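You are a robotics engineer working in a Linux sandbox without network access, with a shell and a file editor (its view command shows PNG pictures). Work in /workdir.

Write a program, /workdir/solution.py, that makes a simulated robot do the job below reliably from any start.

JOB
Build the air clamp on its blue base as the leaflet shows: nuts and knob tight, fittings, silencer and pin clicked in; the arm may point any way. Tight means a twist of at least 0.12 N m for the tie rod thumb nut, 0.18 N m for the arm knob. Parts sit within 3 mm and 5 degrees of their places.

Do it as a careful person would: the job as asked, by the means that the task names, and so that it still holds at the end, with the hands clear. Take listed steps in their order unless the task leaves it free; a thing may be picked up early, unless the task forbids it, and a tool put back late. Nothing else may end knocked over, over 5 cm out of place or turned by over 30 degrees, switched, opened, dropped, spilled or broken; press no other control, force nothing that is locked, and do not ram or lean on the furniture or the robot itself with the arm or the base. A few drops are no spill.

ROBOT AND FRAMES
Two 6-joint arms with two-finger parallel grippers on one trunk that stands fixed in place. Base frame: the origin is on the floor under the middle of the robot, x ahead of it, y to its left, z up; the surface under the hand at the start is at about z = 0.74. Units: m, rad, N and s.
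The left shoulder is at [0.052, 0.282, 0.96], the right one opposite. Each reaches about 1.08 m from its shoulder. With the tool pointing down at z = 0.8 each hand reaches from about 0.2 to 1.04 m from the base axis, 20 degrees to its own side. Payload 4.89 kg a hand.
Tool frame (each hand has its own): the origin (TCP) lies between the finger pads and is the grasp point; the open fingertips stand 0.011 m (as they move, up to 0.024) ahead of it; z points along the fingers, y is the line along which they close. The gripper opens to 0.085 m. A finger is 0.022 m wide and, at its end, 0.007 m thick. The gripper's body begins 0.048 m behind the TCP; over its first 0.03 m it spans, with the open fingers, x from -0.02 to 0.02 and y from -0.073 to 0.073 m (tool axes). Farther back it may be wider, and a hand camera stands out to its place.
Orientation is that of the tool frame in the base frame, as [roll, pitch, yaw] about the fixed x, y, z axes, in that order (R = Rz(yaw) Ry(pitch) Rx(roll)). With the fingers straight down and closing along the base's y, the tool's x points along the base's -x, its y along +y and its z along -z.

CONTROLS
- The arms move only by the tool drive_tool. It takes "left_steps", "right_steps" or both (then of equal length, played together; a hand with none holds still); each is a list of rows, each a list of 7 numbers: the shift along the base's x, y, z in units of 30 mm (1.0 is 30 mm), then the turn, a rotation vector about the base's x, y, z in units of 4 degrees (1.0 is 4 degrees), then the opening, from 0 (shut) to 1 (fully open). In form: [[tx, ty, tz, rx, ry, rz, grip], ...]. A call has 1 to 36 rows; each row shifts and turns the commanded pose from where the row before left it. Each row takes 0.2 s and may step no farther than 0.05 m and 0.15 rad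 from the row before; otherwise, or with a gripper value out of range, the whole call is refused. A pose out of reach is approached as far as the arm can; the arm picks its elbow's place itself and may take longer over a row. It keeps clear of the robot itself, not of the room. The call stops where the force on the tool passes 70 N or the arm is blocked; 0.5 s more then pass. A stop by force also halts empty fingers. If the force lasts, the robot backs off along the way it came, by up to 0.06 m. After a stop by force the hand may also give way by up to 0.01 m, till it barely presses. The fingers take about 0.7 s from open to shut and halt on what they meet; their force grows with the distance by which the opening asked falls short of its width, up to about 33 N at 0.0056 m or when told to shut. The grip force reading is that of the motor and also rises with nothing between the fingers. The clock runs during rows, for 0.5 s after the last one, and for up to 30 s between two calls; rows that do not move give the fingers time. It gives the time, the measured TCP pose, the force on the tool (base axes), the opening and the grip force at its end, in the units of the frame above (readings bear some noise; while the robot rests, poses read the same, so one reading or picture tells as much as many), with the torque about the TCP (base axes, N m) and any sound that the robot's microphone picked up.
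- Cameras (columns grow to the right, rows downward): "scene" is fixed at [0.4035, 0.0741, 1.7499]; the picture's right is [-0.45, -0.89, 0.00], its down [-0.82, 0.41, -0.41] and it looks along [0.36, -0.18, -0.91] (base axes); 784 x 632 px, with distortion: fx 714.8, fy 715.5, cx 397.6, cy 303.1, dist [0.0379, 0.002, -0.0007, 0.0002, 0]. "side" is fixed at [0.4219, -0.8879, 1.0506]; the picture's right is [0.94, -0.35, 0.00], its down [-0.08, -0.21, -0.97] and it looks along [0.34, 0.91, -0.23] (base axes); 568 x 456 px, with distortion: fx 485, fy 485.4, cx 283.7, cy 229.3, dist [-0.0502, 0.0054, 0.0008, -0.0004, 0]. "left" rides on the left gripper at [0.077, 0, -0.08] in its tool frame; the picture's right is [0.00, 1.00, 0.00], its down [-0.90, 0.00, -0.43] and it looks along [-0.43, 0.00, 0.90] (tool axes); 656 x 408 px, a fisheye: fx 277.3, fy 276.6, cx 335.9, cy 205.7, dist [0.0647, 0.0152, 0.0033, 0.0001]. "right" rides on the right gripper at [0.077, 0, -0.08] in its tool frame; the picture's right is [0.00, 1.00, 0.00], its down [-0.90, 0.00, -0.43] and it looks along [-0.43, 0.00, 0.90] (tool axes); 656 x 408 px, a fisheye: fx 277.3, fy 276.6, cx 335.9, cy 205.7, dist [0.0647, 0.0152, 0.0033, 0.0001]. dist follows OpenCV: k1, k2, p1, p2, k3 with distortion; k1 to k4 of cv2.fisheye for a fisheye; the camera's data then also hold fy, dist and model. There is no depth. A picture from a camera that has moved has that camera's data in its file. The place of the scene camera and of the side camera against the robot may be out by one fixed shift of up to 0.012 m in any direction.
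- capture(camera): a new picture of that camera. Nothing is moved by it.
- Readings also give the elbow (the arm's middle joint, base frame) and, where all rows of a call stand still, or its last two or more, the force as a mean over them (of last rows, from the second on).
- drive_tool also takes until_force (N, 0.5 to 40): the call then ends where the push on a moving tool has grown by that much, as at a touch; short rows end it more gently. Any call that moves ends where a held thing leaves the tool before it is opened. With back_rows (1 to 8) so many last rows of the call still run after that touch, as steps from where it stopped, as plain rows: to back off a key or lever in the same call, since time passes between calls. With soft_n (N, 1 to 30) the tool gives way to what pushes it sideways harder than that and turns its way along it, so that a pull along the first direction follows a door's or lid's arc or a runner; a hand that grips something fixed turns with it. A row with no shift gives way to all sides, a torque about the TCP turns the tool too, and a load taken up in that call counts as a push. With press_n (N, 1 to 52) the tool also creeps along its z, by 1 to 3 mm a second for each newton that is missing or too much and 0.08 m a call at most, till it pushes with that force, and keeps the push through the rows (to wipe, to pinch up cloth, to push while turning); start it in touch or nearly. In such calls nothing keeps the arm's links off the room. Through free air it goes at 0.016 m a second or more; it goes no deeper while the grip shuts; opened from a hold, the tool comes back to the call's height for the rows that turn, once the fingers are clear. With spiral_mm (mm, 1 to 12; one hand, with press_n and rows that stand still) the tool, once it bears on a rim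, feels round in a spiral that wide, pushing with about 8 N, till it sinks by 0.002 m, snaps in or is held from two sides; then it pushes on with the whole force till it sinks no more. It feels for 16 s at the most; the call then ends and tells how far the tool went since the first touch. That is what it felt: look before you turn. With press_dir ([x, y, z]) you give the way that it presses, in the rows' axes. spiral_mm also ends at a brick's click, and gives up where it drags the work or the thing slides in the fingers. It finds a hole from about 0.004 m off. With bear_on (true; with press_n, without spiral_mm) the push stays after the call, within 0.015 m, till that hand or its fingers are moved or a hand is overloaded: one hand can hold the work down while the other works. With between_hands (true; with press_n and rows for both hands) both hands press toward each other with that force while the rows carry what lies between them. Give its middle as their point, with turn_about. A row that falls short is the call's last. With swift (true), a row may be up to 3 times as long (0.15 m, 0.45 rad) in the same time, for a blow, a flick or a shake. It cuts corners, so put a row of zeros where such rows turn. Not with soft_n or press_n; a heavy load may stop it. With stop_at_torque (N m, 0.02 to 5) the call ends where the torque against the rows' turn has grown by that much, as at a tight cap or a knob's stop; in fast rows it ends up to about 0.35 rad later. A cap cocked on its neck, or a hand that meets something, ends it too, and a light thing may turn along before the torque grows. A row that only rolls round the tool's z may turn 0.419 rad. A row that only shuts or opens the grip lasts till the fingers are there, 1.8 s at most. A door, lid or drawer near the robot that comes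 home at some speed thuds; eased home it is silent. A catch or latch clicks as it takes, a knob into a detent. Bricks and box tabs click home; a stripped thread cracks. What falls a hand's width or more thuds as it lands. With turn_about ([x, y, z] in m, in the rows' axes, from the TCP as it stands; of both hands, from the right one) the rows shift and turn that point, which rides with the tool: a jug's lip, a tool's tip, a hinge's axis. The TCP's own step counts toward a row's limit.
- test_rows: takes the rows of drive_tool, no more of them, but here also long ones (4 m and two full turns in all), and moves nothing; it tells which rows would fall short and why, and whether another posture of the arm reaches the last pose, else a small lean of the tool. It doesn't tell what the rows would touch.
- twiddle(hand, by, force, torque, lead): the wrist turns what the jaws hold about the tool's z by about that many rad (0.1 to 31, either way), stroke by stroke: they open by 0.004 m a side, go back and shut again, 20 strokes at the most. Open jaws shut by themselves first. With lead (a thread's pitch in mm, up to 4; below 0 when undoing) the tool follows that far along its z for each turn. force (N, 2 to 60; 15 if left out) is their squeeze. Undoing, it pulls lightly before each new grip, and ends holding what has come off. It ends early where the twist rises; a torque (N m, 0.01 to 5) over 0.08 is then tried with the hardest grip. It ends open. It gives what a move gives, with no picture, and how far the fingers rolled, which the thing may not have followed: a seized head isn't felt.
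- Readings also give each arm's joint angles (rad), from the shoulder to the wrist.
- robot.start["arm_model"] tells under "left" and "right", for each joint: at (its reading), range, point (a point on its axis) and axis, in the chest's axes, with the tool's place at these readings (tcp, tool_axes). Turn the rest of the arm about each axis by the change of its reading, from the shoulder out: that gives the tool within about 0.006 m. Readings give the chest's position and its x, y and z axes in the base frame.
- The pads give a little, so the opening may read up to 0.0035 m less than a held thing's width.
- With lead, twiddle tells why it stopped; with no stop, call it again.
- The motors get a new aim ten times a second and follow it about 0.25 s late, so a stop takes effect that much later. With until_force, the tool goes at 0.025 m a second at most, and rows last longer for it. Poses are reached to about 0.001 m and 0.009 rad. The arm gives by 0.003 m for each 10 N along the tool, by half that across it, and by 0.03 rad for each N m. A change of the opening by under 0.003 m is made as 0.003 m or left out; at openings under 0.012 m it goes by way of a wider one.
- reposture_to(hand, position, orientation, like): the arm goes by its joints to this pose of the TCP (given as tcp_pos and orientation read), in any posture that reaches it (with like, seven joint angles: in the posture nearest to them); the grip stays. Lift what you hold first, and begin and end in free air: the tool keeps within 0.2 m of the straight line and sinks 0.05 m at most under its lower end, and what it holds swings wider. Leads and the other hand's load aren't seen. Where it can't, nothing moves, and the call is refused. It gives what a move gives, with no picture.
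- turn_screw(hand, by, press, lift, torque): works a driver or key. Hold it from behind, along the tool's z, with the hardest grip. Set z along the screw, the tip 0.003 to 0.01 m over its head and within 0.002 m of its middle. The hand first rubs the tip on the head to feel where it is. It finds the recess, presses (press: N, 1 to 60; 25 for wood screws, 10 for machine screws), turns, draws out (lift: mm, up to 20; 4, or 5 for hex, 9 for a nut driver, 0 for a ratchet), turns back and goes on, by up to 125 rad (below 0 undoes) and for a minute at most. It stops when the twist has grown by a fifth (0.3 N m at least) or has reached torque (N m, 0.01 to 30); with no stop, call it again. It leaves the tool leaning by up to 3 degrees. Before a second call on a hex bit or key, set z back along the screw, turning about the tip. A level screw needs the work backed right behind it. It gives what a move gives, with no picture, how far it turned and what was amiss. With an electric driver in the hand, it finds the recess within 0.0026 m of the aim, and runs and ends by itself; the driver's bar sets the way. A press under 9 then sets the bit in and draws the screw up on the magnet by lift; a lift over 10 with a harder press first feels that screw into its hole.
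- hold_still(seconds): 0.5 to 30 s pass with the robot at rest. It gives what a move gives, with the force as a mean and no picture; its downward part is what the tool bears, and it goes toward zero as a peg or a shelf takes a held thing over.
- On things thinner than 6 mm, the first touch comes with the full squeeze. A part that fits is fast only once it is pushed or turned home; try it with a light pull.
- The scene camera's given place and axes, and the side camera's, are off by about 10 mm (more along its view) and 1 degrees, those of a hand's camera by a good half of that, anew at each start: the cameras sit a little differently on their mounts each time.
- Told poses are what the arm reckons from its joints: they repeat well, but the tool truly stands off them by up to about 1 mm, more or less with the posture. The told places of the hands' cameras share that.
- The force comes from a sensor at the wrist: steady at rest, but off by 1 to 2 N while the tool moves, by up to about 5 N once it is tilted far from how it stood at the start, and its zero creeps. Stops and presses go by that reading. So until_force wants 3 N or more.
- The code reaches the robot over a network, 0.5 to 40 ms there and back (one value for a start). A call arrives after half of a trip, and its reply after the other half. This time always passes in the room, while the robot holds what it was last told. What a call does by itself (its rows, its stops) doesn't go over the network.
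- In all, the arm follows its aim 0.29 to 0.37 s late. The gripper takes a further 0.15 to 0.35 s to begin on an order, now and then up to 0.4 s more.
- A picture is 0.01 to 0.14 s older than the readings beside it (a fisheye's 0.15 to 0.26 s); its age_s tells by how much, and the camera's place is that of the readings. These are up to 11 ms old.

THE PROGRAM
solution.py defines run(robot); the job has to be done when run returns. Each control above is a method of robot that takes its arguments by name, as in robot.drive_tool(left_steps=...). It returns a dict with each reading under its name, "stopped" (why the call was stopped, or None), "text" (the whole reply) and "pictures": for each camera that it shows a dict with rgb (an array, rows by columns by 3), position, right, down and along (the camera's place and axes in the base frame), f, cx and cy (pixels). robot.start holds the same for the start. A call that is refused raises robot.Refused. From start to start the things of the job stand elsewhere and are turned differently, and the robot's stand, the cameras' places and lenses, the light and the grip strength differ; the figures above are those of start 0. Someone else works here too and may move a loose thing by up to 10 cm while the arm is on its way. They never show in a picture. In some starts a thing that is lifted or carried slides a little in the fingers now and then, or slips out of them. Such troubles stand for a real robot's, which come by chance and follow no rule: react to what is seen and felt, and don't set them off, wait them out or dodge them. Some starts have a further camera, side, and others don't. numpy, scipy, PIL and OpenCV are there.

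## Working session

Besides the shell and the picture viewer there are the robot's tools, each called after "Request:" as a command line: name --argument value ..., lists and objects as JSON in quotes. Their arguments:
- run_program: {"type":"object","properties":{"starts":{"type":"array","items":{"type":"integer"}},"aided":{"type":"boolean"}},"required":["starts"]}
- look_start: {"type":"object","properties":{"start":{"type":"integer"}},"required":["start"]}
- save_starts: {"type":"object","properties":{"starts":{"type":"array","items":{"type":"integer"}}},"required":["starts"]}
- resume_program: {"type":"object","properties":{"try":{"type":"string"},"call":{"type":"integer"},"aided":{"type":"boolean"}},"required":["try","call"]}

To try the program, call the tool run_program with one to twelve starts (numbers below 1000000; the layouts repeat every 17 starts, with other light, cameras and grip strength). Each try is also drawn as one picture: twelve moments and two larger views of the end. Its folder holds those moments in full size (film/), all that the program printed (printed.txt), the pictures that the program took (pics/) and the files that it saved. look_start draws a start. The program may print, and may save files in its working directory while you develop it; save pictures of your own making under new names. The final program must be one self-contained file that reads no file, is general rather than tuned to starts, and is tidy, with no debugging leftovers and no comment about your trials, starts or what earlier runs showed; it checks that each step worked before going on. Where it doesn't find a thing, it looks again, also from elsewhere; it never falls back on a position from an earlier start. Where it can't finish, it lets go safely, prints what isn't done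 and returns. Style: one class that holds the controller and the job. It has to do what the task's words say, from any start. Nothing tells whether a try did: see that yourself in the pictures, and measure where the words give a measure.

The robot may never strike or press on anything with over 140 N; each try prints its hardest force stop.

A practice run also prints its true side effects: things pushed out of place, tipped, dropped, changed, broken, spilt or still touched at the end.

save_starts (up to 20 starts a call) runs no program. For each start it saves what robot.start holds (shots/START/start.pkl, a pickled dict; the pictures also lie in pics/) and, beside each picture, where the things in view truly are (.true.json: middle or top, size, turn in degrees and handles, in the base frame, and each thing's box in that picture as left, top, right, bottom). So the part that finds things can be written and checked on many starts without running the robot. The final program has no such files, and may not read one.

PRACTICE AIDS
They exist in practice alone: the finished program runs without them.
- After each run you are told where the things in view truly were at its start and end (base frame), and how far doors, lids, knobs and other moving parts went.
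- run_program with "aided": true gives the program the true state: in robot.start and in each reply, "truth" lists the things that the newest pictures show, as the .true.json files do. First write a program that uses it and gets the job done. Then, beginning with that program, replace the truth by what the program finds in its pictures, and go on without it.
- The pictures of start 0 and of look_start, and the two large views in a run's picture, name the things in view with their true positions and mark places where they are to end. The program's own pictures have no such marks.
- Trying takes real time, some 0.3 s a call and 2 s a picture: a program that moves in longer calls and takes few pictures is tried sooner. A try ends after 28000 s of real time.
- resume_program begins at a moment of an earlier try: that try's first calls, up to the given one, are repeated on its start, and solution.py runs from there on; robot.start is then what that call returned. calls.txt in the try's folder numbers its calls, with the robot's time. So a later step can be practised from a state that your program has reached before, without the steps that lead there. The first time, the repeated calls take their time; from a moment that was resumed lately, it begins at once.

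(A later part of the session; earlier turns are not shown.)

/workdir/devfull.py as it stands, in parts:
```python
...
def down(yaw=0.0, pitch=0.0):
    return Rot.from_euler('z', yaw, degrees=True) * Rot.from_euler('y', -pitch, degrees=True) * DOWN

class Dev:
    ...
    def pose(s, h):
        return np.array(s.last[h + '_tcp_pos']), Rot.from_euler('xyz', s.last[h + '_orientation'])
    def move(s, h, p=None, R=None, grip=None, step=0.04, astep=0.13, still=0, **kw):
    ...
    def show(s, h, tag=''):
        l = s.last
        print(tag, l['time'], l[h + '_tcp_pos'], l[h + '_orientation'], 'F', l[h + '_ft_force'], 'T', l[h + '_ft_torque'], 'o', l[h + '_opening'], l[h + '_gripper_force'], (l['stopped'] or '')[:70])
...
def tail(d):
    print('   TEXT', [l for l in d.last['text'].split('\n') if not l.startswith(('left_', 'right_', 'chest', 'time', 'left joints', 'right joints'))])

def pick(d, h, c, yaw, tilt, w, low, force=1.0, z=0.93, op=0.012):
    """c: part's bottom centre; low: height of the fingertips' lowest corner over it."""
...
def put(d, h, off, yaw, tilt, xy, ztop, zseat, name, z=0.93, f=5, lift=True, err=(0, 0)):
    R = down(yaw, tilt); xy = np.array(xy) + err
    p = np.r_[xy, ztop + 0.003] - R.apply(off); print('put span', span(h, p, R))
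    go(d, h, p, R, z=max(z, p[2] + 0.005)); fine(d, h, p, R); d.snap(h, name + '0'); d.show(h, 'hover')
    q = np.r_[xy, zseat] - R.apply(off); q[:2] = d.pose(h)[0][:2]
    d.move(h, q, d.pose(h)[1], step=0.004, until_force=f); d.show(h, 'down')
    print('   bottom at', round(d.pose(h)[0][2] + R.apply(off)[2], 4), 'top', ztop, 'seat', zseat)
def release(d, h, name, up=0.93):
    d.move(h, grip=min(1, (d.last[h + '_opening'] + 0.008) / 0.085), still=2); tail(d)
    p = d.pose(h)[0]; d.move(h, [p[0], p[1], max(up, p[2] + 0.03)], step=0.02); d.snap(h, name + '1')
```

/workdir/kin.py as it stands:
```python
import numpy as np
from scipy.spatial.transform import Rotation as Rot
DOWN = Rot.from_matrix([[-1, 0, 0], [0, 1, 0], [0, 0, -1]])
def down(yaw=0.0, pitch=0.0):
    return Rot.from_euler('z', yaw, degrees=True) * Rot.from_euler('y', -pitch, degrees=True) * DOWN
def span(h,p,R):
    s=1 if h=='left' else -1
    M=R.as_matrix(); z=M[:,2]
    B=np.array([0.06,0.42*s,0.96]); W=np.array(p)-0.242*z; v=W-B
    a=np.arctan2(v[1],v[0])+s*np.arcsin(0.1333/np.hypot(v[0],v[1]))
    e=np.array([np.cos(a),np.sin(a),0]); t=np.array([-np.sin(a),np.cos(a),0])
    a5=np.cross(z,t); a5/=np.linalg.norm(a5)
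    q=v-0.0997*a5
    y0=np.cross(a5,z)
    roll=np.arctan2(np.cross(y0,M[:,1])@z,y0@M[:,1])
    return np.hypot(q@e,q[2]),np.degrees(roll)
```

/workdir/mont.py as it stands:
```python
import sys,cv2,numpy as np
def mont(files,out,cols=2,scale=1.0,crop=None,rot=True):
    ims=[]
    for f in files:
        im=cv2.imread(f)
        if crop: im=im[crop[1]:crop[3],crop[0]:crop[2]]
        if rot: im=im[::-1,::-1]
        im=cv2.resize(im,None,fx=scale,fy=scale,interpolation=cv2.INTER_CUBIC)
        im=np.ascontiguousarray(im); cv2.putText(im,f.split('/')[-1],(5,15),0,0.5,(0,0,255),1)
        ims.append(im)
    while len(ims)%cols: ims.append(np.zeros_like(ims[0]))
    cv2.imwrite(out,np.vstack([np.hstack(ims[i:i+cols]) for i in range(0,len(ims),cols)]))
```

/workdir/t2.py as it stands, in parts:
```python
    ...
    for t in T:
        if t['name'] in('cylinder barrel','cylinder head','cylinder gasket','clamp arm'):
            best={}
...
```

```bash
cd /workdir; cat >> devfull.py <<'EOF'

BR = [0.8643, -0.06]; BL = [0.8637, -0.0595]
def where(d, name, near, cam='scene'):
    T = [t for t in d.r.capture(camera=cam)['truth'] if t['name'] == name]
    t = min(T, key=lambda t: np.hypot(t['centre'][0] - near[0], t['centre'][1] - near[1])) if T else None
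    print('   WHERE', t and {k: t[k] for k in ('name', 'centre', 'yaw', 'tilt', 'foot_top_z')}); return t
def resume(robot):
    d = Dev(robot)
    for h in ('left', 'right'):
        if robot.start[h + '_gripper_force'] > 8: d.grip[h] = max(0, robot.start[h + '_opening'] - 0.006) / 0.085
    return d
EOF
cat devfull.py > solution.py; cat >> solution.py <<'EOF'

def run(robot):
    d = Dev(robot); h = 'right'
    off = pick(d, h, [0.736, 0.0905, 0.74], 0, 0, 0.028, 0.001)
    put(d, h, off, 90, 0, BR, 0.772, 0.764, 'ring'); release(d, h, 'ring')
    d.move(h, [0.7, -0.4, 0.95], down())
    h = 'left'
    off = pick(d, h, [0.8245, 0.2468, 0.754], -91.7, 22, 0.054, -0.007)
    put(d, h, off, -90, 22, BL, 0.851, 0.764, 'gask'); release(d, h, 'gask')
    c, yaw = [0.9573, 0.075, 0.74], 1.7
    for i in range(3):
        off = pick(d, h, c, yaw, 22, 0.054, 0.022, op=0.02)
        d.move(h, d.pose(h)[0] + [0, 0, 0.125], step=0.03); d.show(h, 'lifted')
        if not d.last['stopped']: break
        d.move(h, [0.7, 0.3, 0.95], grip=1); t = where(d, 'cylinder barrel', c)
        if t['tilt'] > 5: return
        c, yaw = t['centre'][:2] + [0.74], (t['yaw'] + 90) % 180 - 90
    put(d, h, off, -90, 22, BL, 0.851, 0.766, 'barrel', z=0.90, f=8); where(d, 'cylinder barrel', BL); release(d, h, 'barrel')
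    off = pick(d, h, [0.7065, 0.2265, 0.74], -30, 22, 0.014, 0.075, op=0.02)
    put(d, h, off, -30, 22, BL, 0.852, 0.770, 'rod', z=0.97, f=8); release(d, h, 'rod', 0.96)
    where(d, 'piston rod', BL)
EOF
```

```text
(no output)
```

Request:
run_program --starts '[0]' --aided true

```text
start 0: the program ran to its end; ended at 112 s after 66 calls; force stops 0; side effects: none; picture: runs/012_start0/film.png
truly, at the start (base frame, m): cylinder gasket middle [0.825, 0.246, 0.755], turned -92.0 degrees; cylinder gasket middle [0.903, 0.245, 0.755], turned -90.0 degrees; buffer ring middle [0.736, 0.09, 0.744], turned -37.0 degrees; buffer ring middle [0.63, 0.153, 0.744], turned 147.0 degrees; cylinder barrel middle [0.958, 0.075, 0.765], turned 2.0 degrees; piston rod middle [0.707, 0.226, 0.8], turned -149.0 degrees; piston ring middle [0.706, 0.35, 0.744], turned -165.0 degrees; cylinder head middle [0.853, 0.108, 0.749], turned -98.0 degrees; rod bush middle [0.664, -0.24, 0.752], turned 20.0 degrees; rod wiper middle [0.987, -0.031, 0.744], turned -34.0 degrees; clamp arm middle [0.797, -0.212, 0.747], turned -179.0 degrees; tie rod thumb nut middle [0.931, -0.275, 0.751], turned 171.0 degrees; tie rod thumb nut middle [0.63, -0.3, 0.751], turned 36.0 degrees; tie rod thumb nut middle [0.886, -0.211, 0.751], turned 114.0 degrees; tie rod thumb nut middle [0.663, -0.033, 0.751], turned 170.0 degrees; arm knob middle [0.804, -0.464, 0.749], turned 21.0 degrees
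truly, at the end (base frame, m): cylinder gasket middle [0.865, -0.06, 0.767], turned -90.0 degrees; cylinder gasket middle [0.903, 0.245, 0.755], turned -90.0 degrees; buffer ring middle [0.864, -0.06, 0.77], turned 52.0 degrees; buffer ring middle [0.63, 0.153, 0.744], turned 147.0 degrees; cylinder barrel middle [0.864, -0.06, 0.794], turned -90.0 degrees; piston rod middle [0.864, -0.06, 0.834], turned -149.0 degrees; piston ring middle [0.706, 0.35, 0.744], turned -165.0 degrees; cylinder head middle [0.853, 0.108, 0.749], turned -98.0 degrees; rod bush middle [0.664, -0.24, 0.752], turned 20.0 degrees; rod wiper middle [0.987, -0.031, 0.744], turned -34.0 degrees; clamp arm middle [0.797, -0.212, 0.747], turned -179.0 degrees; tie rod thumb nut middle [0.931, -0.275, 0.751], turned 171.0 degrees; tie rod thumb nut middle [0.63, -0.3, 0.751], turned 36.0 degrees; tie rod thumb nut middle [0.886, -0.211, 0.751], turned 114.0 degrees; tie rod thumb nut middle [0.663, -0.033, 0.751], turned 170.0 degrees; arm knob middle [0.804, -0.464, 0.749], turned 21.0 degrees
k span (np.float64(0.6610902108812904), np.float64(96.35354222927882))
   fine err [-0.25 -0.5   0.61] [ 2.1  6.1 -0.6]
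gripped 40.5 [0.8243, 0.2515, 0.77] [-3.133, 0.382, 1.543] F [-0.2, 0.1, 0.2] T [-0.01, -0.03, 0.02] o 0.0539 31.6 
put span (np.float64(0.7913028507417833), np.float64(71.81560668342492))
   fine err [ 0.    0.08 -0.29] [-0.  -5.2  5.3]
hover 50.0 [0.8637, -0.0547, 0.8697] [3.136, 0.384, 1.574] F [0.0, -0.4, -0.5] T [0.05, -0.01, 0.0] o 0.0539 31.3 
down 53.7 [0.8645, -0.0546, 0.82] [3.134, 0.386, 1.571] F [0.0, -0.8, 1.5] T [0.07, -0.01, -0.01] o 0.0539 32.0 stopped in row 16 (left hand): the force on the tool changed by as muc
   bottom at 0.804 top 0.851 seat 0.764
   TEXT []
pick span (np.float64(0.7706248788381023), np.float64(-15.24952813931589))
   fine err [-0.3   0.15 -0.29] [ 0.4 -0.  -4.9]
gripped 67.2 [0.9517, 0.0751, 0.784] [3.142, 0.384, -3.116] F [-2.6, -0.7, 0.5] T [0.2, -0.07, 0.05] o 0.0539 31.7 
lifted 68.9 [0.9522, 0.0753, 0.9086] [-3.14, 0.382, -3.115] F [-0.7, -0.5, -5.9] T [0.06, -0.13, 0.03] o 0.0539 31.9 
put span (np.float64(0.795757778533449), np.float64(71.87332759350826))
   fine err [-0.2   0.31  0.4 ] [ 4.  -1.5 -1.2]
hover 76.7 [0.8635, -0.0536, 0.8984] [3.14, 0.38, 1.569] F [0.5, -1.4, -4.9] T [0.12, 0.0, -0.02] o 0.0539 32.6 
down 82.1 [0.8644, -0.0535, 0.8197] [3.141, 0.386, 1.569] F [-0.3, -0.3, -2.1] T [0.12, -0.1, 0.01] o 0.0539 32.5 stopped in row 23 (left hand): the force on the tool changed by as muc
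   bottom at 0.7757 top 0.851 seat 0.766
   WHERE {'name': 'cylinder barrel', 'centre': [0.864, -0.06, 0.796], 'yaw': -90.0, 'tilt': 0, 'foot_top_z': [0.771, 0.821]}
   TEXT []
pick span (np.float64(0.47649377093566025), np.float64(27.038249370027362))
   fine err [-0.07 -0.47  0.01] [-2.3 -3.3 -2.1]
gripped 94.1 [0.7006, 0.2294, 0.841] [3.142, 0.388, 2.616] F [-0.6, -0.1, -0.1] T [0.05, -0.14, 0.06] o 0.0139 20.3 
put span (np.float64(0.758353380487915), np.float64(7.633762395702881))
   fine err [-0.37 -0.58  0.47] [-1.5 -1.5 -1.2]
hover 103.2 [0.858, -0.057, 0.9565] [-3.141, 0.386, 2.617] F [-0.5, -0.8, -2.7] T [0.1, -0.09, 0.05] o 0.0139 19.9 
down 108.9 [0.8578, -0.0566, 0.8749] [-3.142, 0.391, 2.616] F [-0.2, -0.4, -0.3] T [0.02, -0.14, 0.04] o 0.0139 19.7 stopped in row 22 (left hand): the force on the tool changed by as muc
   bottom at 0.7739 top 0.852 seat 0.77
   TEXT []
   WHERE {'name': 'piston rod', 'centre': [0.864, -0.06, 0.834], 'yaw': -149.0, 'tilt': 0, 'foot_top_z': [0.774, 0.893]}
```

```bash
cd /workdir; cat devfull.py > solution.py; cat >> solution.py <<'EOF'

def run(robot):
    d = resume(robot); h = 'left'
    off = pick(d, h, [0.706, 0.3503, 0.74], -30, 22, 0.036, 0.001)
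    put(d, h, off, -30, 22, BL, 0.895, 0.825, 'pring', z=0.95, f=4); where(d, 'piston ring', BL); release(d, h, 'pring', 0.96); where(d, 'piston ring', BL)
    off = pick(d, h, [0.63, 0.153, 0.74], -30, 22, 0.028, 0.001, z=0.96)
    put(d, h, off, -30, 22, BL, 0.895, 0.825, 'bring', z=0.95, f=4); where(d, 'buffer ring', BL); release(d, h, 'bring', 0.96); where(d, 'buffer ring', BL)
    off = pick(d, h, [0.903, 0.245, 0.754], -90, 22, 0.054, -0.004, z=0.96)
    put(d, h, off, -90, 22, BL, 0.895, 0.823, 'gask', z=0.95); where(d, 'cylinder gasket', BL); release(d, h, 'gask', 0.96); where(d, 'cylinder gasket', BL)
    off = pick(d, h, [0.853, 0.108, 0.74], -98, 22, 0.054, 0.003, z=0.96)
    put(d, h, off, -90, 22, BL, 0.895, 0.820, 'head', z=0.95, f=6); where(d, 'cylinder head', BL); release(d, h, 'head', 0.96); where(d, 'cylinder head', BL)
EOF
```

```text
(no output)
```

Request:
resume_program --try "012_start0" --call 66 --aided true

```text
start 0: the program ran to its end; ended at 228 s after 76 calls; force stops 0; side effects: none; picture: runs/013_start0/film.png
truly, at the start (base frame, m): cylinder gasket middle [0.825, 0.246, 0.755], turned -92.0 degrees; cylinder gasket middle [0.903, 0.245, 0.755], turned -90.0 degrees; buffer ring middle [0.736, 0.09, 0.744], turned -37.0 degrees; buffer ring middle [0.63, 0.153, 0.744], turned 147.0 degrees; cylinder barrel middle [0.958, 0.075, 0.765], turned 2.0 degrees; piston rod middle [0.707, 0.226, 0.8], turned -149.0 degrees; piston ring middle [0.706, 0.35, 0.744], turned -165.0 degrees; cylinder head middle [0.853, 0.108, 0.749], turned -98.0 degrees; rod bush middle [0.664, -0.24, 0.752], turned 20.0 degrees; rod wiper middle [0.987, -0.031, 0.744], turned -34.0 degrees; clamp arm middle [0.797,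 -0.212, 0.747], turned -179.0 degrees; tie rod thumb nut middle [0.931, -0.275, 0.751], turned 171.0 degrees; tie rod thumb nut middle [0.63, -0.3, 0.751], turned 36.0 degrees; tie rod thumb nut middle [0.886, -0.211, 0.751], turned 114.0 degrees; tie rod thumb nut middle [0.663, -0.033, 0.751], turned 170.0 degrees; arm knob middle [0.804, -0.464, 0.749], turned 21.0 degrees
truly, at the end (base frame, m): cylinder gasket middle [0.864, -0.06, 0.767], turned -90.0 degrees; cylinder gasket middle [0.864, -0.06, 0.82], turned -90.0 degrees; buffer ring middle [0.864, -0.06, 0.77], turned 52.0 degrees; buffer ring middle [0.863, -0.06, 0.8], turned 146.0 degrees; cylinder barrel middle [0.864, -0.06, 0.794], turned -90.0 degrees; piston rod middle [0.864, -0.06, 0.834], turned -149.0 degrees; piston ring middle [0.863, -0.06, 0.792], turned -165.0 degrees; cylinder head middle [0.864, -0.06, 0.831], turned -90.0 degrees; rod bush middle [0.664, -0.24, 0.752], turned 20.0 degrees; rod wiper middle [0.987, -0.031, 0.744], turned -34.0 degrees; clamp arm middle [0.797, -0.212, 0.747], turned -179.0 degrees; tie rod thumb nut middle [0.931, -0.275, 0.751], turned 171.0 degrees; tie rod thumb nut middle [0.63, -0.3, 0.751], turned 36.0 degrees; tie rod thumb nut middle [0.886, -0.211, 0.751], turned 114.0 degrees; tie rod thumb nut middle [0.663, -0.033, 0.751], turned 170.0 degrees; arm knob middle [0.804, -0.464, 0.749], turned 21.0 degrees
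.0279 28.3 
put span (np.float64(0.7509017442768435), np.float64(7.638576149994987))
   fine err [0.28 0.36 0.47] [ 4.3 -4.8 -2.5]
hover 161.4 [0.8582, -0.0558, 0.9253] [3.135, 0.386, 2.613] F [-0.3, -0.5, -0.9] T [0.04, -0.07, 0.03] o 0.0279 28.4 
down 166.0 [0.8582, -0.056, 0.8506] [3.135, 0.387, 2.613] F [-0.6, -0.3, 0.1] T [0.04, -0.06, 0.04] o 0.0279 28.1 
   bottom at 0.8238 top 0.895 seat 0.825
   WHERE {'name': 'buffer ring', 'centre': [0.864, -0.06, 0.77], 'yaw': 52.0, 'tilt': 0, 'foot_top_z': [0.766, 0.774]}
   TEXT []
   WHERE {'name': 'buffer ring', 'centre': [0.864, -0.06, 0.77], 'yaw': 52.0, 'tilt': 0, 'foot_top_z': [0.766, 0.774]}
pick span (np.float64(0.7375222184438809), np.float64(93.98389181070736))
   fine err [ 0.1  -0.   -0.09] [4.  1.5 2.6]
gripped 182.0 [0.9031, 0.2502, 0.7722] [-3.14, 0.38, 1.574] F [0.4, -0.3, 0.0] T [0.05, 0.05, -0.02] o 0.0539 28.3 
put span (np.float64(0.7995371581462564), np.float64(71.85196633070002))
   fine err [0.6  0.23 0.32] [7.  3.3 1.9]
hover 191.4 [0.8643, -0.054, 0.9165] [-3.138, 0.377, 1.574] F [0.1, -0.2, -0.2] T [0.04, -0.01, 0.0] o 0.0539 28.9 
down 195.9 [0.8639, -0.0542, 0.8413] [3.141, 0.377, 1.572] F [1.9, -0.8, 1.4] T [0.07, -0.08, 0.02] o 0.0539 28.5 
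   bottom at 0.8231 top 0.895 seat 0.823
   WHERE {'name': 'cylinder gasket', 'centre': [0.864, -0.06, 0.824], 'yaw': -90.0, 'tilt': 0, 'foot_top_z': [0.823, 0.826]}
   TEXT []
   WHERE {'name': 'cylinder gasket', 'centre': [0.864, -0.06, 0.767], 'yaw': -90.0, 'tilt': 0, 'foot_top_z': [0.766, 0.769]}
pick span (np.float64(0.7253172986948643), np.float64(92.2842659522424))
   fine err [-0.42 -0.35  0.21] [ 3.9 -1.1  6.1]
gripped 210.1 [0.8533, 0.1129, 0.7655] [3.141, 0.382, 1.435] F [0.6, -0.7, 2.0] T [0.13, -0.03, -0.06] o 0.0539 32.1 
put span (np.float64(0.8012509346424579), np.float64(71.8303703608318))
   fine err [-0.2  -0.15  0.01] [-4.  -3.3 -2.4]
hover 219.2 [0.8635, -0.0547, 0.9235] [3.138, 0.388, 1.567] F [-0.1, -0.8, -2.7] T [0.09, -0.02, 0.01] o 0.0539 32.4 
down 224.0 [0.8639, -0.0548, 0.8522] [3.138, 0.388, 1.567] F [0.0, -0.2, -2.2] T [0.04, -0.01, 0.01] o 0.0539 32.2 stopped in row 20 (left hand): the force on the tool changed by as muc
   bottom at 0.8267 top 0.895 seat 0.82
   WHERE {'name': 'cylinder head', 'centre': [0.864, -0.06, 0.833], 'yaw': -90.0, 'tilt': 1, 'foot_top_z': [0.823, 0.843]}
   TEXT []
   WHERE {'name': 'cylinder head', 'centre': [0.864, -0.06, 0.831], 'yaw': -90.0, 'tilt': 0, 'foot_top_z': [0.822, 0.84]}
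```

```bash
cd /workdir; head -12 runs/013_start0/printed.txt | cut -c1-220; cat devfull.py > solution.py; cat >> solution.py <<'EOF'

def run(robot):
    d = resume(robot); d.move('left', [0.6, 0.40, 1.0], down()); h = 'right'
    off = pick(d, h, [0.6637, -0.2401, 0.74], 90, 0, 0.028, 0.0155, z=0.96)
    put(d, h, off, 20, 10, BR, 0.895, 0.818, 'bush', z=0.95, f=6); tail(d); where(d, 'rod bush', BL); release(d, h, 'bush', 0.96); where(d, 'rod bush', BL)
EOF
sed -i 's/0.74\], 90, 0, 0.028, 0.0155/0.74], 20, 10, 0.028, 0.0155/' solution.py; cat >> solution.py <<'EOF'
    off = pick(d, h, [0.987, -0.031, 0.74], 20, 25, 0.024, 0.001, z=0.96)
    put(d, h, off, 20, 25, BR, 0.895, 0.840, 'wiper', z=0.95, f=6); tail(d); where(d, 'rod wiper', BL); release(d, h, 'wiper', 0.96); where(d, 'rod wiper', BL)
    off = pick(d, h, [0.63, -0.3, 0.74], 0, 0, 0.016, 0.010, z=0.96)
    put(d, h, off, 0, 0, [BR[0] - 0.019, BR[1] - 0.036], 0.852, 0.836, 'nut', z=0.95, f=4); tail(d); where(d, 'tie rod thumb nut', BL)
EOF
```

```text
pick span (np.float64(0.4510326212739376), np.float64(39.40497856056562))
   fine err [ 0.71 -0.22  0.34] [ 0.6  7.7 -6.3]
gripped 123.3 [0.7012, 0.3532, 0.7662] [-3.138, 0.379, 2.613] F [-0.2, -0.2, -0.4] T [0.01, -0.07, 0.03] o 0.036 28.8 
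put span (np.float64(0.7516973590215993), np.float64(7.629954337456189))
   fine err [-0.03  0.03 -0.27] [-0.3  2.4 -2.6]
hover 133.5 [0.8587, -0.0566, 0.9239] [-3.14, 0.382, 2.616] F [-0.2, -0.2, -0.8] T [0.02, -0.07, 0.03] o 0.036 28.4 
down 138.0 [0.8589, -0.0572, 0.8515] [-3.14, 0.382, 2.616] F [-0.4, -0.6, -0.7] T [0.09, -0.11, 0.06] o 0.036 28.6 
   bottom at 0.8253 top 0.895 seat 0.825
   WHERE {'name': 'piston ring', 'centre': [0.863, -0.06, 0.829], 'yaw': -164.0, 'tilt': 0, 'foot_top_z': [0.825, 0.833]}
   TEXT []
   WHERE {'name': 'piston ring', 'centre': [0.863, -0.06, 0.792], 'yaw': -165.0, 'tilt': 0, 'foot_top_z': [0.788, 0.796]}
pick span (np.float64(0.42252981094059394), np.float64(18.916934576833103))
```

Request:
resume_program --try "013_start0" --call 76 --aided true

```text
start 0: the program ran to its end; ended at 207 s after 55 calls; force stops 0; side effects: ac magnet is still touched; ac nut1 is still touched; picture: runs/014_start0/film.png
truly, at the start (base frame, m): cylinder gasket middle [0.825, 0.246, 0.755], turned -92.0 degrees; cylinder gasket middle [0.903, 0.245, 0.755], turned -90.0 degrees; buffer ring middle [0.736, 0.09, 0.744], turned -37.0 degrees; buffer ring middle [0.63, 0.153, 0.744], turned 147.0 degrees; cylinder barrel middle [0.958, 0.075, 0.765], turned 2.0 degrees; piston rod middle [0.707, 0.226, 0.8], turned -149.0 degrees; piston ring middle [0.706, 0.35, 0.744], turned -165.0 degrees; cylinder head middle [0.853, 0.108, 0.749], turned -98.0 degrees; rod bush middle [0.664, -0.24, 0.752], turned 20.0 degrees; rod wiper middle [0.987, -0.031, 0.744], turned -34.0 degrees; clamp arm middle [0.797, -0.212, 0.747], turned -179.0 degrees; tie rod thumb nut middle [0.931, -0.275, 0.751], turned 171.0 degrees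; tie rod thumb nut middle [0.63, -0.3, 0.751], turned 36.0 degrees; tie rod thumb nut middle [0.886, -0.211, 0.751], turned 114.0 degrees; tie rod thumb nut middle [0.663, -0.033, 0.751], turned 170.0 degrees; arm knob middle [0.804, -0.464, 0.749], turned 21.0 degrees
truly, at the end (base frame, m): cylinder gasket middle [0.864, -0.06, 0.767], turned -90.0 degrees; cylinder gasket middle [0.903, 0.245, 0.755], turned -90.0 degrees; buffer ring middle [0.63, 0.153, 0.744], turned 147.0 degrees; cylinder barrel middle [0.863, -0.06, 0.794], turned -90.0 degrees; piston rod middle [0.864, -0.06, 0.834], turned -150.0 degrees; piston ring middle [0.597, 0.399, 0.977], turned -132.0 degrees; cylinder head middle [0.853, 0.108, 0.749], turned -98.0 degrees; rod bush middle [0.864, -0.06, 0.8], turned 22.0 degrees; rod wiper middle [0.987, -0.031, 0.744], turned -34.0 degrees; clamp arm middle [0.797, -0.212, 0.747], turned -179.0 degrees; tie rod thumb nut middle [0.931, -0.275, 0.751], turned 171.0 degrees; tie rod thumb nut middle [0.845, -0.096, 0.857], turned 34.0 degrees; tie rod thumb nut middle [0.886, -0.211, 0.751], turned 114.0 degrees; tie rod thumb nut middle [0.663, -0.033, 0.751], turned 170.0 degrees; arm knob middle [0.804, -0.464, 0.749], turned 21.0 degrees; pressure pin middle [0.968, -0.084, 0.76], turned -155.0 degrees
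8, 0.171, -2.785] F [-0.9, 0.1, 0.1] T [0.01, -0.05, -0.01] o 0.0279 32.3 stopped in row 10 (right hand): the force on the tool changed by as mu
   bottom at 0.8678 top 0.895 seat 0.818
   TEXT ["stopped in row 10 (right hand): the force on the tool changed by as much as was asked; the commanded pose now lies on the row's line, as far along as the tool got"]
   WHERE {'name': 'rod bush', 'centre': [0.865, -0.06, 0.88], 'yaw': 20.0, 'tilt': 1, 'foot_top_z': [0.868, 0.892]}
   TEXT []
   WHERE {'name': 'rod bush', 'centre': [0.864, -0.06, 0.8], 'yaw': 22.0, 'tilt': 0, 'foot_top_z': [0.788, 0.812]}
pick span (np.float64(0.7954744658568661), np.float64(-4.946928017155889))
   fine err [ 1.91 -0.25 14.94] [ -0.9 -14.9  -1.3]
gripped 169.6 [0.9819, -0.0339, 0.7813] [-3.133, 0.449, -2.791] F [-16.1, -6.9, 39.1] T [-1.57, 3.41, 0.2] o 0.018 0.1 
put span (np.float64(0.6900116940817611), np.float64(-4.745425937710921))
   fine err [-0.26  0.5  -0.16] [1.9 4.2 3. ]
hover 177.9 [0.8591, -0.0613, 0.9392] [3.138, 0.433, -2.791] F [-1.1, 0.3, -0.1] T [-0.01, -0.13, -0.03] o 0.018 0.0 
down 181.7 [0.8595, -0.0617, 0.8811] [3.138, 0.433, -2.791] F [-1.3, 1.0, 0.7] T [-0.13, -0.09, -0.06] o 0.018 0.2 
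   bottom at 0.8397 top 0.895 seat 0.84
   TEXT []
   WHERE {'name': 'rod wiper', 'centre': [0.987, -0.031, 0.744], 'yaw': -34.0, 'tilt': 0, 'foot_top_z': [0.74, 0.748]}
   TEXT []
   WHERE {'name': 'rod wiper', 'centre': [0.987, -0.031, 0.744], 'yaw': -34.0, 'tilt': 0, 'foot_top_z': [0.74, 0.748]}
pick span (np.float64(0.4706749192342407), np.float64(-1.3403240654213289))
   fine err [-0.4   0.3  -0.05] [0.6 0.  5.6]
gripped 195.6 [0.6295, -0.2997, 0.7741] [3.141, 0.0, -3.136] F [0.1, -0.2, 0.1] T [0.05, 0.02, 0.03] o 0.0155 28.7 
put span (np.float64(0.75837625829222), np.float64(13.400221335543891))
   fine err [-0.6  0.1 -0.8] [ 3.6  2.  -4.6]
hover 205.3 [0.8442, -0.0959, 0.8883] [3.138, -0.002, 3.137] F [0.2, -0.1, -0.1] T [0.0, 0.03, 0.01] o 0.0155 28.3 
down 206.8 [0.844, -0.096, 0.8797] [3.14, -0.002, 3.137] F [0.4, -0.6, 1.4] T [0.01, 0.08, 0.03] o 0.0155 28.1 stopped in row 5 (right hand): the force on the tool changed by as muc
   bottom at 0.8456 top 0.852 seat 0.836
   TEXT ["stopped in row 5 (right hand): the force on the tool changed by as much as was asked; the commanded pose now lies on the row's line, as far along as the tool got"]
   WHERE {'name': 'tie rod thumb nut', 'centre': [0.845, -0.096, 0.857], 'yaw': 34.0, 'tilt': 0, 'foot_top_z': [0.846, 0.868]}
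```

```bash
cd /workdir; tail -2 runs/013_start0/calls.txt; python - <<'EOF'
s=open('solution.py').read()
s=s.replace("off = pick(d, h, [0.987, -0.031, 0.74], 20, 25, 0.024, 0.001, z=0.96)","off = pick(d, h, [0.987, -0.031, 0.74], 70, 25, 0.024, 0.001, z=0.96)")
open('solution.py','w').write(s)
from kin import *
for yaw in (-30,-20,0,20,50,60,70,80):
    print(yaw,[round(span('right',np.array([.987,-.031,.765]),down(yaw,t))[0],3) for t in (20,25,30,35)],[round(span('left',np.array([.987,-.031,.765]),down(-yaw,t))[0],3) for t in (20,25,30,35)])
EOF
```

```text
141 227.7 s capture
142 227.7 s capture
-30 [np.float64(0.851), np.float64(0.842), np.float64(0.834), np.float64(0.828)] [np.float64(0.881), np.float64(0.872), np.float64(0.865), np.float64(0.859)]
-20 [np.float64(0.841), np.float64(0.83), np.float64(0.82), np.float64(0.812)] [np.float64(0.87), np.float64(0.859), np.float64(0.85), np.float64(0.842)]
0 [np.float64(0.826), np.float64(0.811), np.float64(0.798), np.float64(0.788)] [np.float64(0.853), np.float64(0.839), np.float64(0.827), np.float64(0.816)]
20 [np.float64(0.819), np.float64(0.803), np.float64(0.789), np.float64(0.776)] [np.float64(0.846), np.float64(0.829), np.float64(0.815), np.float64(0.803)]
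50 [np.float64(0.827), np.float64(0.812), np.float64(0.799), np.float64(0.787)] [np.float64(0.851), np.float64(0.836), np.float64(0.822), np.float64(0.811)]
60 [np.float64(0.834), np.float64(0.821), np.float64(0.809), np.float64(0.798)] [np.float64(0.858), np.float64(0.844), np.float64(0.831), np.float64(0.82)]
70 [np.float64(0.844), np.float64(0.832), np.float64(0.822), np.float64(0.813)] [np.float64(0.866), np.float64(0.854), np.float64(0.843), np.float64(0.834)]
80 [np.float64(0.855), np.float64(0.846), np.float64(0.838), np.float64(0.831)] [np.float64(0.877), np.float64(0.867), np.float64(0.858), np.float64(0.85)]
```

```bash
cd /workdir; python - <<'EOF'
s=open('solution.py').read()
s=s.replace("off = pick(d, h, [0.987, -0.031, 0.74], 70, 25, 0.024, 0.001, z=0.96)","off = pick(d, h, [0.987, -0.031, 0.74], 170, -28, 0.024, 0.001, z=0.96)")
s=s.replace("put(d, h, off, 20, 25, BR, 0.895, 0.840, 'wiper'","put(d, h, off, 170, -28, BR, 0.895, 0.840, 'wiper'")
s=s.replace("    off = pick(d, h, [0.63, -0.3, 0.74]","    d.move(h, [0.7, -0.2, 0.96], down(90))\n    off = pick(d, h, [0.63, -0.3, 0.74]")
open('solution.py','w').write(s)
EOF
```

```text
(no output)
```

Request:
resume_program --try "013_start0" --call 142 --aided true

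```text
start 0: the program ran to its end; ended at 313 s after 56 calls; force stops 0; side effects: ac nut1 is still touched; picture: runs/015_start0/film.png
truly, at the start (base frame, m): cylinder gasket middle [0.825, 0.246, 0.755], turned -92.0 degrees; cylinder gasket middle [0.903, 0.245, 0.755], turned -90.0 degrees; buffer ring middle [0.736, 0.09, 0.744], turned -37.0 degrees; buffer ring middle [0.63, 0.153, 0.744], turned 147.0 degrees; cylinder barrel middle [0.958, 0.075, 0.765], turned 2.0 degrees; piston rod middle [0.707, 0.226, 0.8], turned -149.0 degrees; piston ring middle [0.706, 0.35, 0.744], turned -165.0 degrees; cylinder head middle [0.853, 0.108, 0.749], turned -98.0 degrees; rod bush middle [0.664, -0.24, 0.752], turned 20.0 degrees; rod wiper middle [0.987, -0.031, 0.744], turned -34.0 degrees; clamp arm middle [0.797, -0.212, 0.747], turned -179.0 degrees; tie rod thumb nut middle [0.931, -0.275, 0.751], turned 171.0 degrees; tie rod thumb nut middle [0.63, -0.3, 0.751], turned 36.0 degrees; tie rod thumb nut middle [0.886, -0.211, 0.751], turned 114.0 degrees; tie rod thumb nut middle [0.663, -0.033, 0.751], turned 170.0 degrees; arm knob middle [0.804, -0.464, 0.749], turned 21.0 degrees
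truly, at the end (base frame, m): cylinder gasket middle [0.864, -0.06, 0.767], turned -90.0 degrees; cylinder gasket middle [0.863, -0.06, 0.82], turned -90.0 degrees; buffer ring middle [0.863, -0.06, 0.8], turned 146.0 degrees; cylinder barrel middle [0.864, -0.06, 0.794], turned -90.0 degrees; piston rod middle [0.863, -0.06, 0.834], turned -149.0 degrees; piston ring middle [0.863, -0.06, 0.792], turned -165.0 degrees; cylinder head middle [0.863, -0.061, 0.831], turned -90.0 degrees; rod bush middle [0.863, -0.06, 0.836], turned 20.0 degrees; rod wiper middle [0.987, -0.031, 0.744], turned -34.0 degrees; clamp arm middle [0.797, -0.212, 0.747], turned -179.0 degrees; tie rod thumb nut middle [0.931, -0.275, 0.751], turned 171.0 degrees; tie rod thumb nut middle [0.845, -0.096, 0.857], turned 35.0 degrees; tie rod thumb nut middle [0.886, -0.211, 0.751], turned 114.0 degrees; tie rod thumb nut middle [0.663, -0.033, 0.751], turned 170.0 degrees; arm knob middle [0.804, -0.464, 0.749], turned 21.0 degrees; pressure pin middle [0.968, -0.084, 0.76], turned -155.0 degrees
3, 0.0] o 0.0279 32.3 stopped in row 21 (right hand): the force on the tool changed by as mu
   bottom at 0.824 top 0.895 seat 0.818
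   TEXT ["stopped in row 21 (right hand): the force on the tool changed by as much as was asked; the commanded pose now lies on the row's line, as far along as the tool got"]
   WHERE {'name': 'rod bush', 'centre': [0.864, -0.06, 0.836], 'yaw': 20.0, 'tilt': 1, 'foot_top_z': [0.824, 0.848]}
   TEXT []
   WHERE {'name': 'rod bush', 'centre': [0.864, -0.06, 0.836], 'yaw': 20.0, 'tilt': 0, 'foot_top_z': [0.824, 0.848]}
pick span (np.float64(0.8053215166475223), np.float64(-154.40935453588816))
   fine err [ 4.66 -1.04 10.02] [25.8 20.5 10.8]
gripped 272.0 [0.9861, -0.03, 0.779] [-3.11, -0.501, -0.18] F [-0.6, 1.5, 0.4] T [-0.16, -0.03, -0.14] o 0.018 0.0 
put span (np.float64(0.7033955281405124), np.float64(-153.88148790332644))
   fine err [-0.94 -0.5   0.23] [ 2.5 -3.8 -3.8]
hover 280.4 [0.8628, -0.0604, 0.9372] [-3.138, -0.492, -0.18] F [-0.5, 1.4, 0.7] T [-0.13, 0.01, -0.13] o 0.018 0.0 
down 284.2 [0.8631, -0.061, 0.8783] [-3.138, -0.492, -0.18] F [-0.7, 1.1, 1.1] T [-0.09, 0.02, -0.08] o 0.018 0.0 
   bottom at 0.8393 top 0.895 seat 0.84
   TEXT ['stops so far: 1']
   WHERE {'name': 'rod wiper', 'centre': [0.987, -0.031, 0.744], 'yaw': -34.0, 'tilt': 0, 'foot_top_z': [0.74, 0.748]}
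   TEXT ['stops so far: 1']
   WHERE {'name': 'rod wiper', 'centre': [0.987, -0.031, 0.744], 'yaw': -34.0, 'tilt': 0, 'foot_top_z': [0.74, 0.748]}
pick span (np.float64(0.4706749192342407), np.float64(-1.3403240654213289))
   fine err [0.   0.7  0.55] [ 3.6 -4.   1.6]
gripped 301.9 [0.63, -0.2993, 0.7746] [3.138, 0.004, -3.14] F [0.4, -0.6, 0.4] T [0.07, 0.07, -0.01] o 0.0155 28.4 
put span (np.float64(0.759070109170363), np.float64(13.39012835289645))
   fine err [-0.94  0.   -0.5 ] [ 0.4 -0.  -0.4]
hover 311.6 [0.8445, -0.096, 0.8891] [-3.142, 0.0, -3.142] F [0.3, 0.0, 0.0] T [0.02, 0.08, 0.01] o 0.0155 28.5 
down 313.1 [0.8445, -0.0962, 0.8804] [-3.142, 0.0, -3.142] F [0.0, -0.8, 1.7] T [0.07, 0.05, 0.0] o 0.0155 28.2 stopped in row 5 (right hand): the force on the tool changed by as muc
   bottom at 0.8458 top 0.852 seat 0.836
   TEXT ['stops so far: 1', "stopped in row 5 (right hand): the force on the tool changed by as much as was asked; the commanded pose now lies on the row's line, as far along as the tool got"]
   WHERE {'name': 'tie rod thumb nut', 'centre': [0.845, -0.096, 0.857], 'yaw': 35.0, 'tilt': 0, 'foot_top_z': [0.846, 0.868]}
```

```bash
cd /workdir; ls runs/015_start0/film; cat runs/015_start0/calls.txt | tail -40 | tr '\n' ';'; python -c "
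from mont import *
import glob
mont(['runs/015_start0/my_%s.png'%n for n in ('bush0','bush1','wiper0','nut0')],'v/a.png',2,1.0)
"
```

```text
00_130s.png
01_147s.png
02_166s.png
03_177s.png
04_198s.png
05_223s.png
06_242s.png
07_256s.png
08_275s.png
09_284s.png
10_304s.png
11_313s.png
159 255.6 s capture;160 257.4 s drive_tool;161 259.1 s drive_tool;162 259.1 s capture;163 259.2 s capture;164 263.5 s drive_tool;165 266.0 s drive_tool;166 267.4 s drive_tool;167 268.5 s drive_tool;168 270.1 s drive_tool;169 272.0 s drive_tool;170 274.5 s drive_tool;171 276.2 s drive_tool;172 277.1 s drive_tool;173 278.2 s drive_tool;174 279.3 s drive_tool;175 280.4 s drive_tool;176 280.5 s capture;177 284.2 s drive_tool;178 284.2 s capture;179 285.8 s drive_tool;180 287.5 s drive_tool;181 287.5 s capture;182 287.6 s capture;183 290.7 s drive_tool;184 294.1 s drive_tool;185 296.6 s drive_tool;186 297.9 s drive_tool;187 299.0 s drive_tool;188 300.1 s drive_tool;189 301.9 s drive_tool;190 304.4 s drive_tool;191 306.7 s drive_tool;192 308.2 s drive_tool;193 309.4 s drive_tool;194 310.5 s drive_tool;195 311.6 s drive_tool;196 311.6 s capture;197 313.1 s drive_tool;198 313.2 s capture;
```

View /workdir/runs/015_start0/film.png

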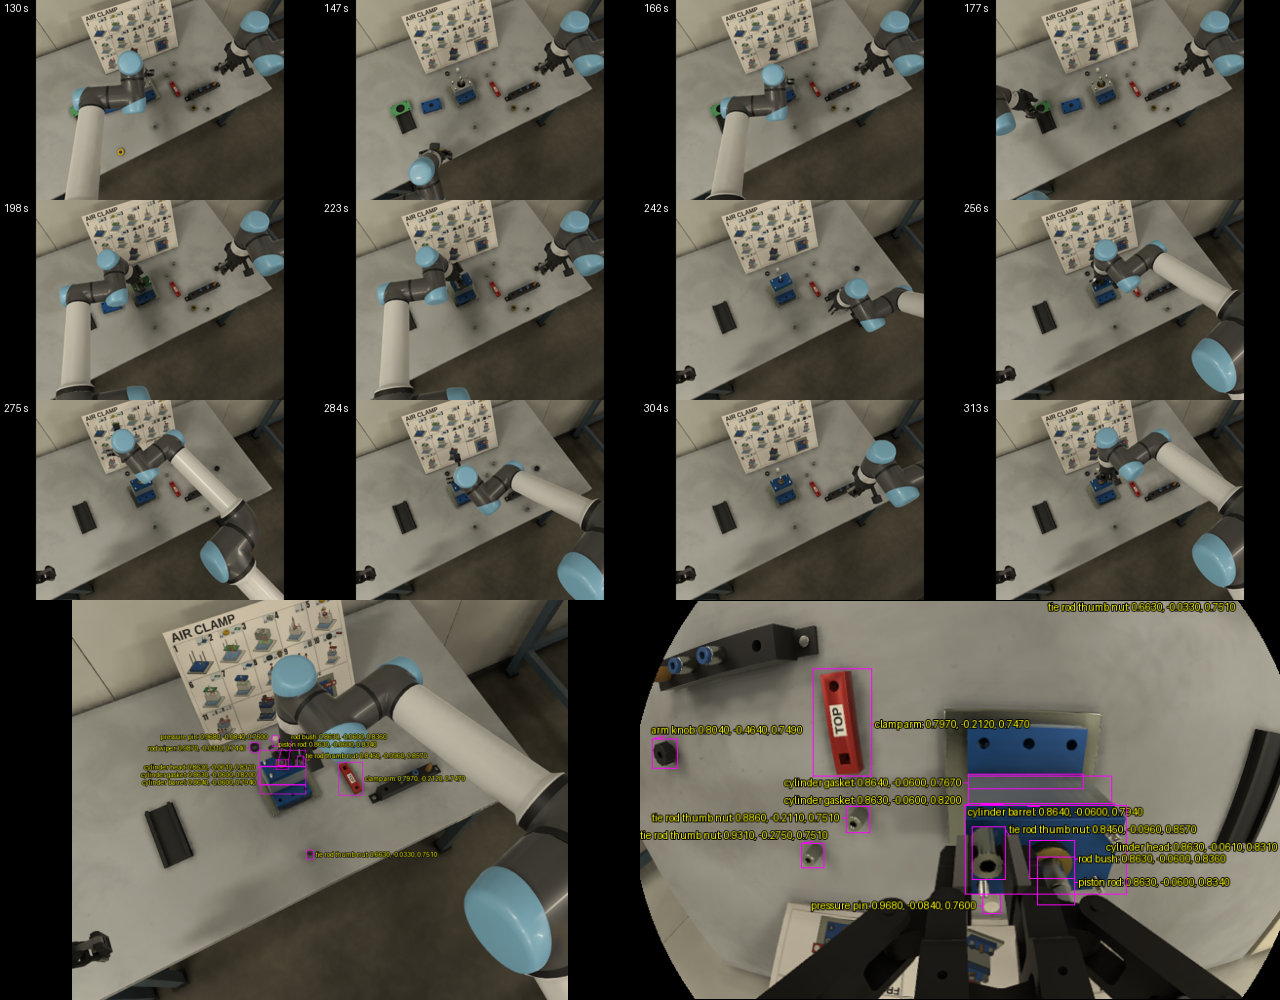

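```bash
cd /workdir; cat devfull.py > solution.py; cat >> solution.py <<'EOF'

def run(robot):
    d = resume(robot); h = 'right'
    for i in range(3):
        d.last = robot.twiddle(hand=h, by=15, force=15, torque=0.16, lead=1.0); d.show(h, 'tw'); tail(d); where(d, 'tie rod thumb nut', BL, h)
        print([k for k in d.last if not k.startswith(('left', 'right', 'chest'))], d.last['right_joint angles'] if 'right_joint angles' in d.last else '')
EOF
```

```text
(no output)
```

Request:
resume_program --try "015_start0" --call 198 --aided true

```text
start 0: the program ran to its end; ended at 475 s after 6 calls; force stops 0; side effects: none; picture: runs/016_start0/film.png
truly, at the start (base frame, m): cylinder gasket middle [0.825, 0.246, 0.755], turned -92.0 degrees; cylinder gasket middle [0.903, 0.245, 0.755], turned -90.0 degrees; buffer ring middle [0.736, 0.09, 0.744], turned -37.0 degrees; buffer ring middle [0.63, 0.153, 0.744], turned 147.0 degrees; cylinder barrel middle [0.958, 0.075, 0.765], turned 2.0 degrees; piston rod middle [0.707, 0.226, 0.8], turned -149.0 degrees; piston ring middle [0.706, 0.35, 0.744], turned -165.0 degrees; cylinder head middle [0.853, 0.108, 0.749], turned -98.0 degrees; rod bush middle [0.664, -0.24, 0.752], turned 20.0 degrees; rod wiper middle [0.987, -0.031, 0.744], turned -34.0 degrees; clamp arm middle [0.797, -0.212, 0.747], turned -179.0 degrees; tie rod thumb nut middle [0.931, -0.275, 0.751], turned 171.0 degrees; tie rod thumb nut middle [0.63, -0.3, 0.751], turned 36.0 degrees; tie rod thumb nut middle [0.886, -0.211, 0.751], turned 114.0 degrees; tie rod thumb nut middle [0.663, -0.033, 0.751], turned 170.0 degrees; arm knob middle [0.804, -0.464, 0.749], turned 21.0 degrees
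truly, at the end (base frame, m): cylinder gasket middle [0.864, -0.06, 0.767], turned -90.0 degrees; cylinder gasket middle [0.863, -0.06, 0.82], turned -90.0 degrees; cylinder barrel middle [0.864, -0.06, 0.794], turned -90.0 degrees; piston rod middle [0.863, -0.06, 0.834], turned -149.0 degrees; cylinder head middle [0.863, -0.061, 0.831], turned -90.0 degrees; rod bush middle [0.863, -0.061, 0.836], turned 19.0 degrees; rod wiper middle [0.987, -0.031, 0.744], turned -34.0 degrees; clamp arm middle [0.797, -0.212, 0.747], turned -179.0 degrees; tie rod thumb nut middle [0.931, -0.275, 0.751], turned 171.0 degrees; tie rod thumb nut middle [0.845, -0.096, 0.851], turned 21.0 degrees; tie rod thumb nut middle [0.886, -0.211, 0.751], turned 114.0 degrees; tie rod thumb nut middle [0.663, -0.033, 0.751], turned 170.0 degrees; arm knob middle [0.804, -0.464, 0.749], turned 21.0 degrees; pressure pin middle [0.968, -0.084, 0.76], turned -155.0 degrees; air fitting middle [0.724, -0.31, 0.776], turned -90.0 degrees; air fitting middle [0.724, -0.35, 0.776], turned -90.0 degrees
tw 366.8 [0.8451, -0.0962, 0.8777] [-3.136, 0.005, 0.716] F [-0.5, -0.1, -0.2] T [0.0, -0.08, -0.01] o 0.0245 0.1 
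   TEXT ['stops so far: 1', 'fingers rolled: 14.992', 'strokes: 6']
   WHERE {'name': 'tie rod thumb nut', 'centre': [0.845, -0.096, 0.854], 'yaw': -109.0, 'tilt': 0, 'foot_top_z': [0.843, 0.865]}
['stopped', 'text', 'time', 'stops so far', 'fingers rolled', 'strokes', 'truth', 'pictures'] [0.232, 0.99, 0.0, 0.77, 1.751, 1.569, 2.658]
tw 429.2 [0.8449, -0.0966, 0.876] [-3.135, -0.007, 1.426] F [0.0, -0.5, 0.0] T [0.06, 0.0, 0.0] o 0.0239 0.1 
   TEXT ['stops so far: 1', 'fingers rolled: 14.992', 'strokes: 6']
   WHERE {'name': 'tie rod thumb nut', 'centre': [0.845, -0.096, 0.852], 'yaw': 105.0, 'tilt': 0, 'foot_top_z': [0.841, 0.863]}
['stopped', 'text', 'time', 'stops so far', 'fingers rolled', 'strokes', 'truth', 'pictures'] [0.23, 0.986, 0.0, 0.778, 1.761, 1.56, 1.946]
tw 475.2 [0.8454, -0.0964, 0.8754] [3.136, -0.014, 3.139] F [0.1, -0.2, 0.6] T [0.01, 0.01, -0.01] o 0.0229 0.0 the twist at the wrist rose to the torque asked for
   TEXT ['stops so far: 1', 'fingers rolled: 7.313', 'strokes: 5', 'stopped: the twist at the wrist rose to the torque asked for']
   WHERE {'name': 'tie rod thumb nut', 'centre': [0.845, -0.096, 0.851], 'yaw': 21.0, 'tilt': 0, 'foot_top_z': [0.84, 0.862]}
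['stopped', 'text', 'time', 'stops so far', 'fingers rolled', 'strokes', 'truth', 'pictures'] [0.23, 0.993, 0.0, 0.766, 1.747, 1.562, 0.232]
```

```bash
cd /workdir; cat devfull.py > solution.py; cat >> solution.py <<'EOF'

def run(robot):
    d = resume(robot); h = 'right'
    d.move(h, d.pose(h)[0] + [0, 0, 0.08])
    off = pick(d, h, [0.987, -0.031, 0.74], 62, 33, 0.024, 0.001, z=0.97)
    put(d, h, off, 62, 33, BR, 0.895, 0.846, 'wiper', z=0.97, f=6); tail(d); where(d, 'rod wiper', BL, h); release(d, h, 'wiper', 0.96); where(d, 'rod wiper', BL, h)
    off = pick(d, h, [0.797, -0.212, 0.74], 1, 0, 0.022, 0.002, z=0.96)
    off = off + down(1).inv().apply([0.030, 0.0005, 0]) * [1, 0, 0]
    put(d, h, off, 121, 0, [0.8635, -0.0603], 0.895, 0.864, 'arm', z=0.95, f=4); tail(d); where(d, 'clamp arm', BL, h); where(d, 'piston rod', BL, h)
EOF
```

```text
(no output)
```

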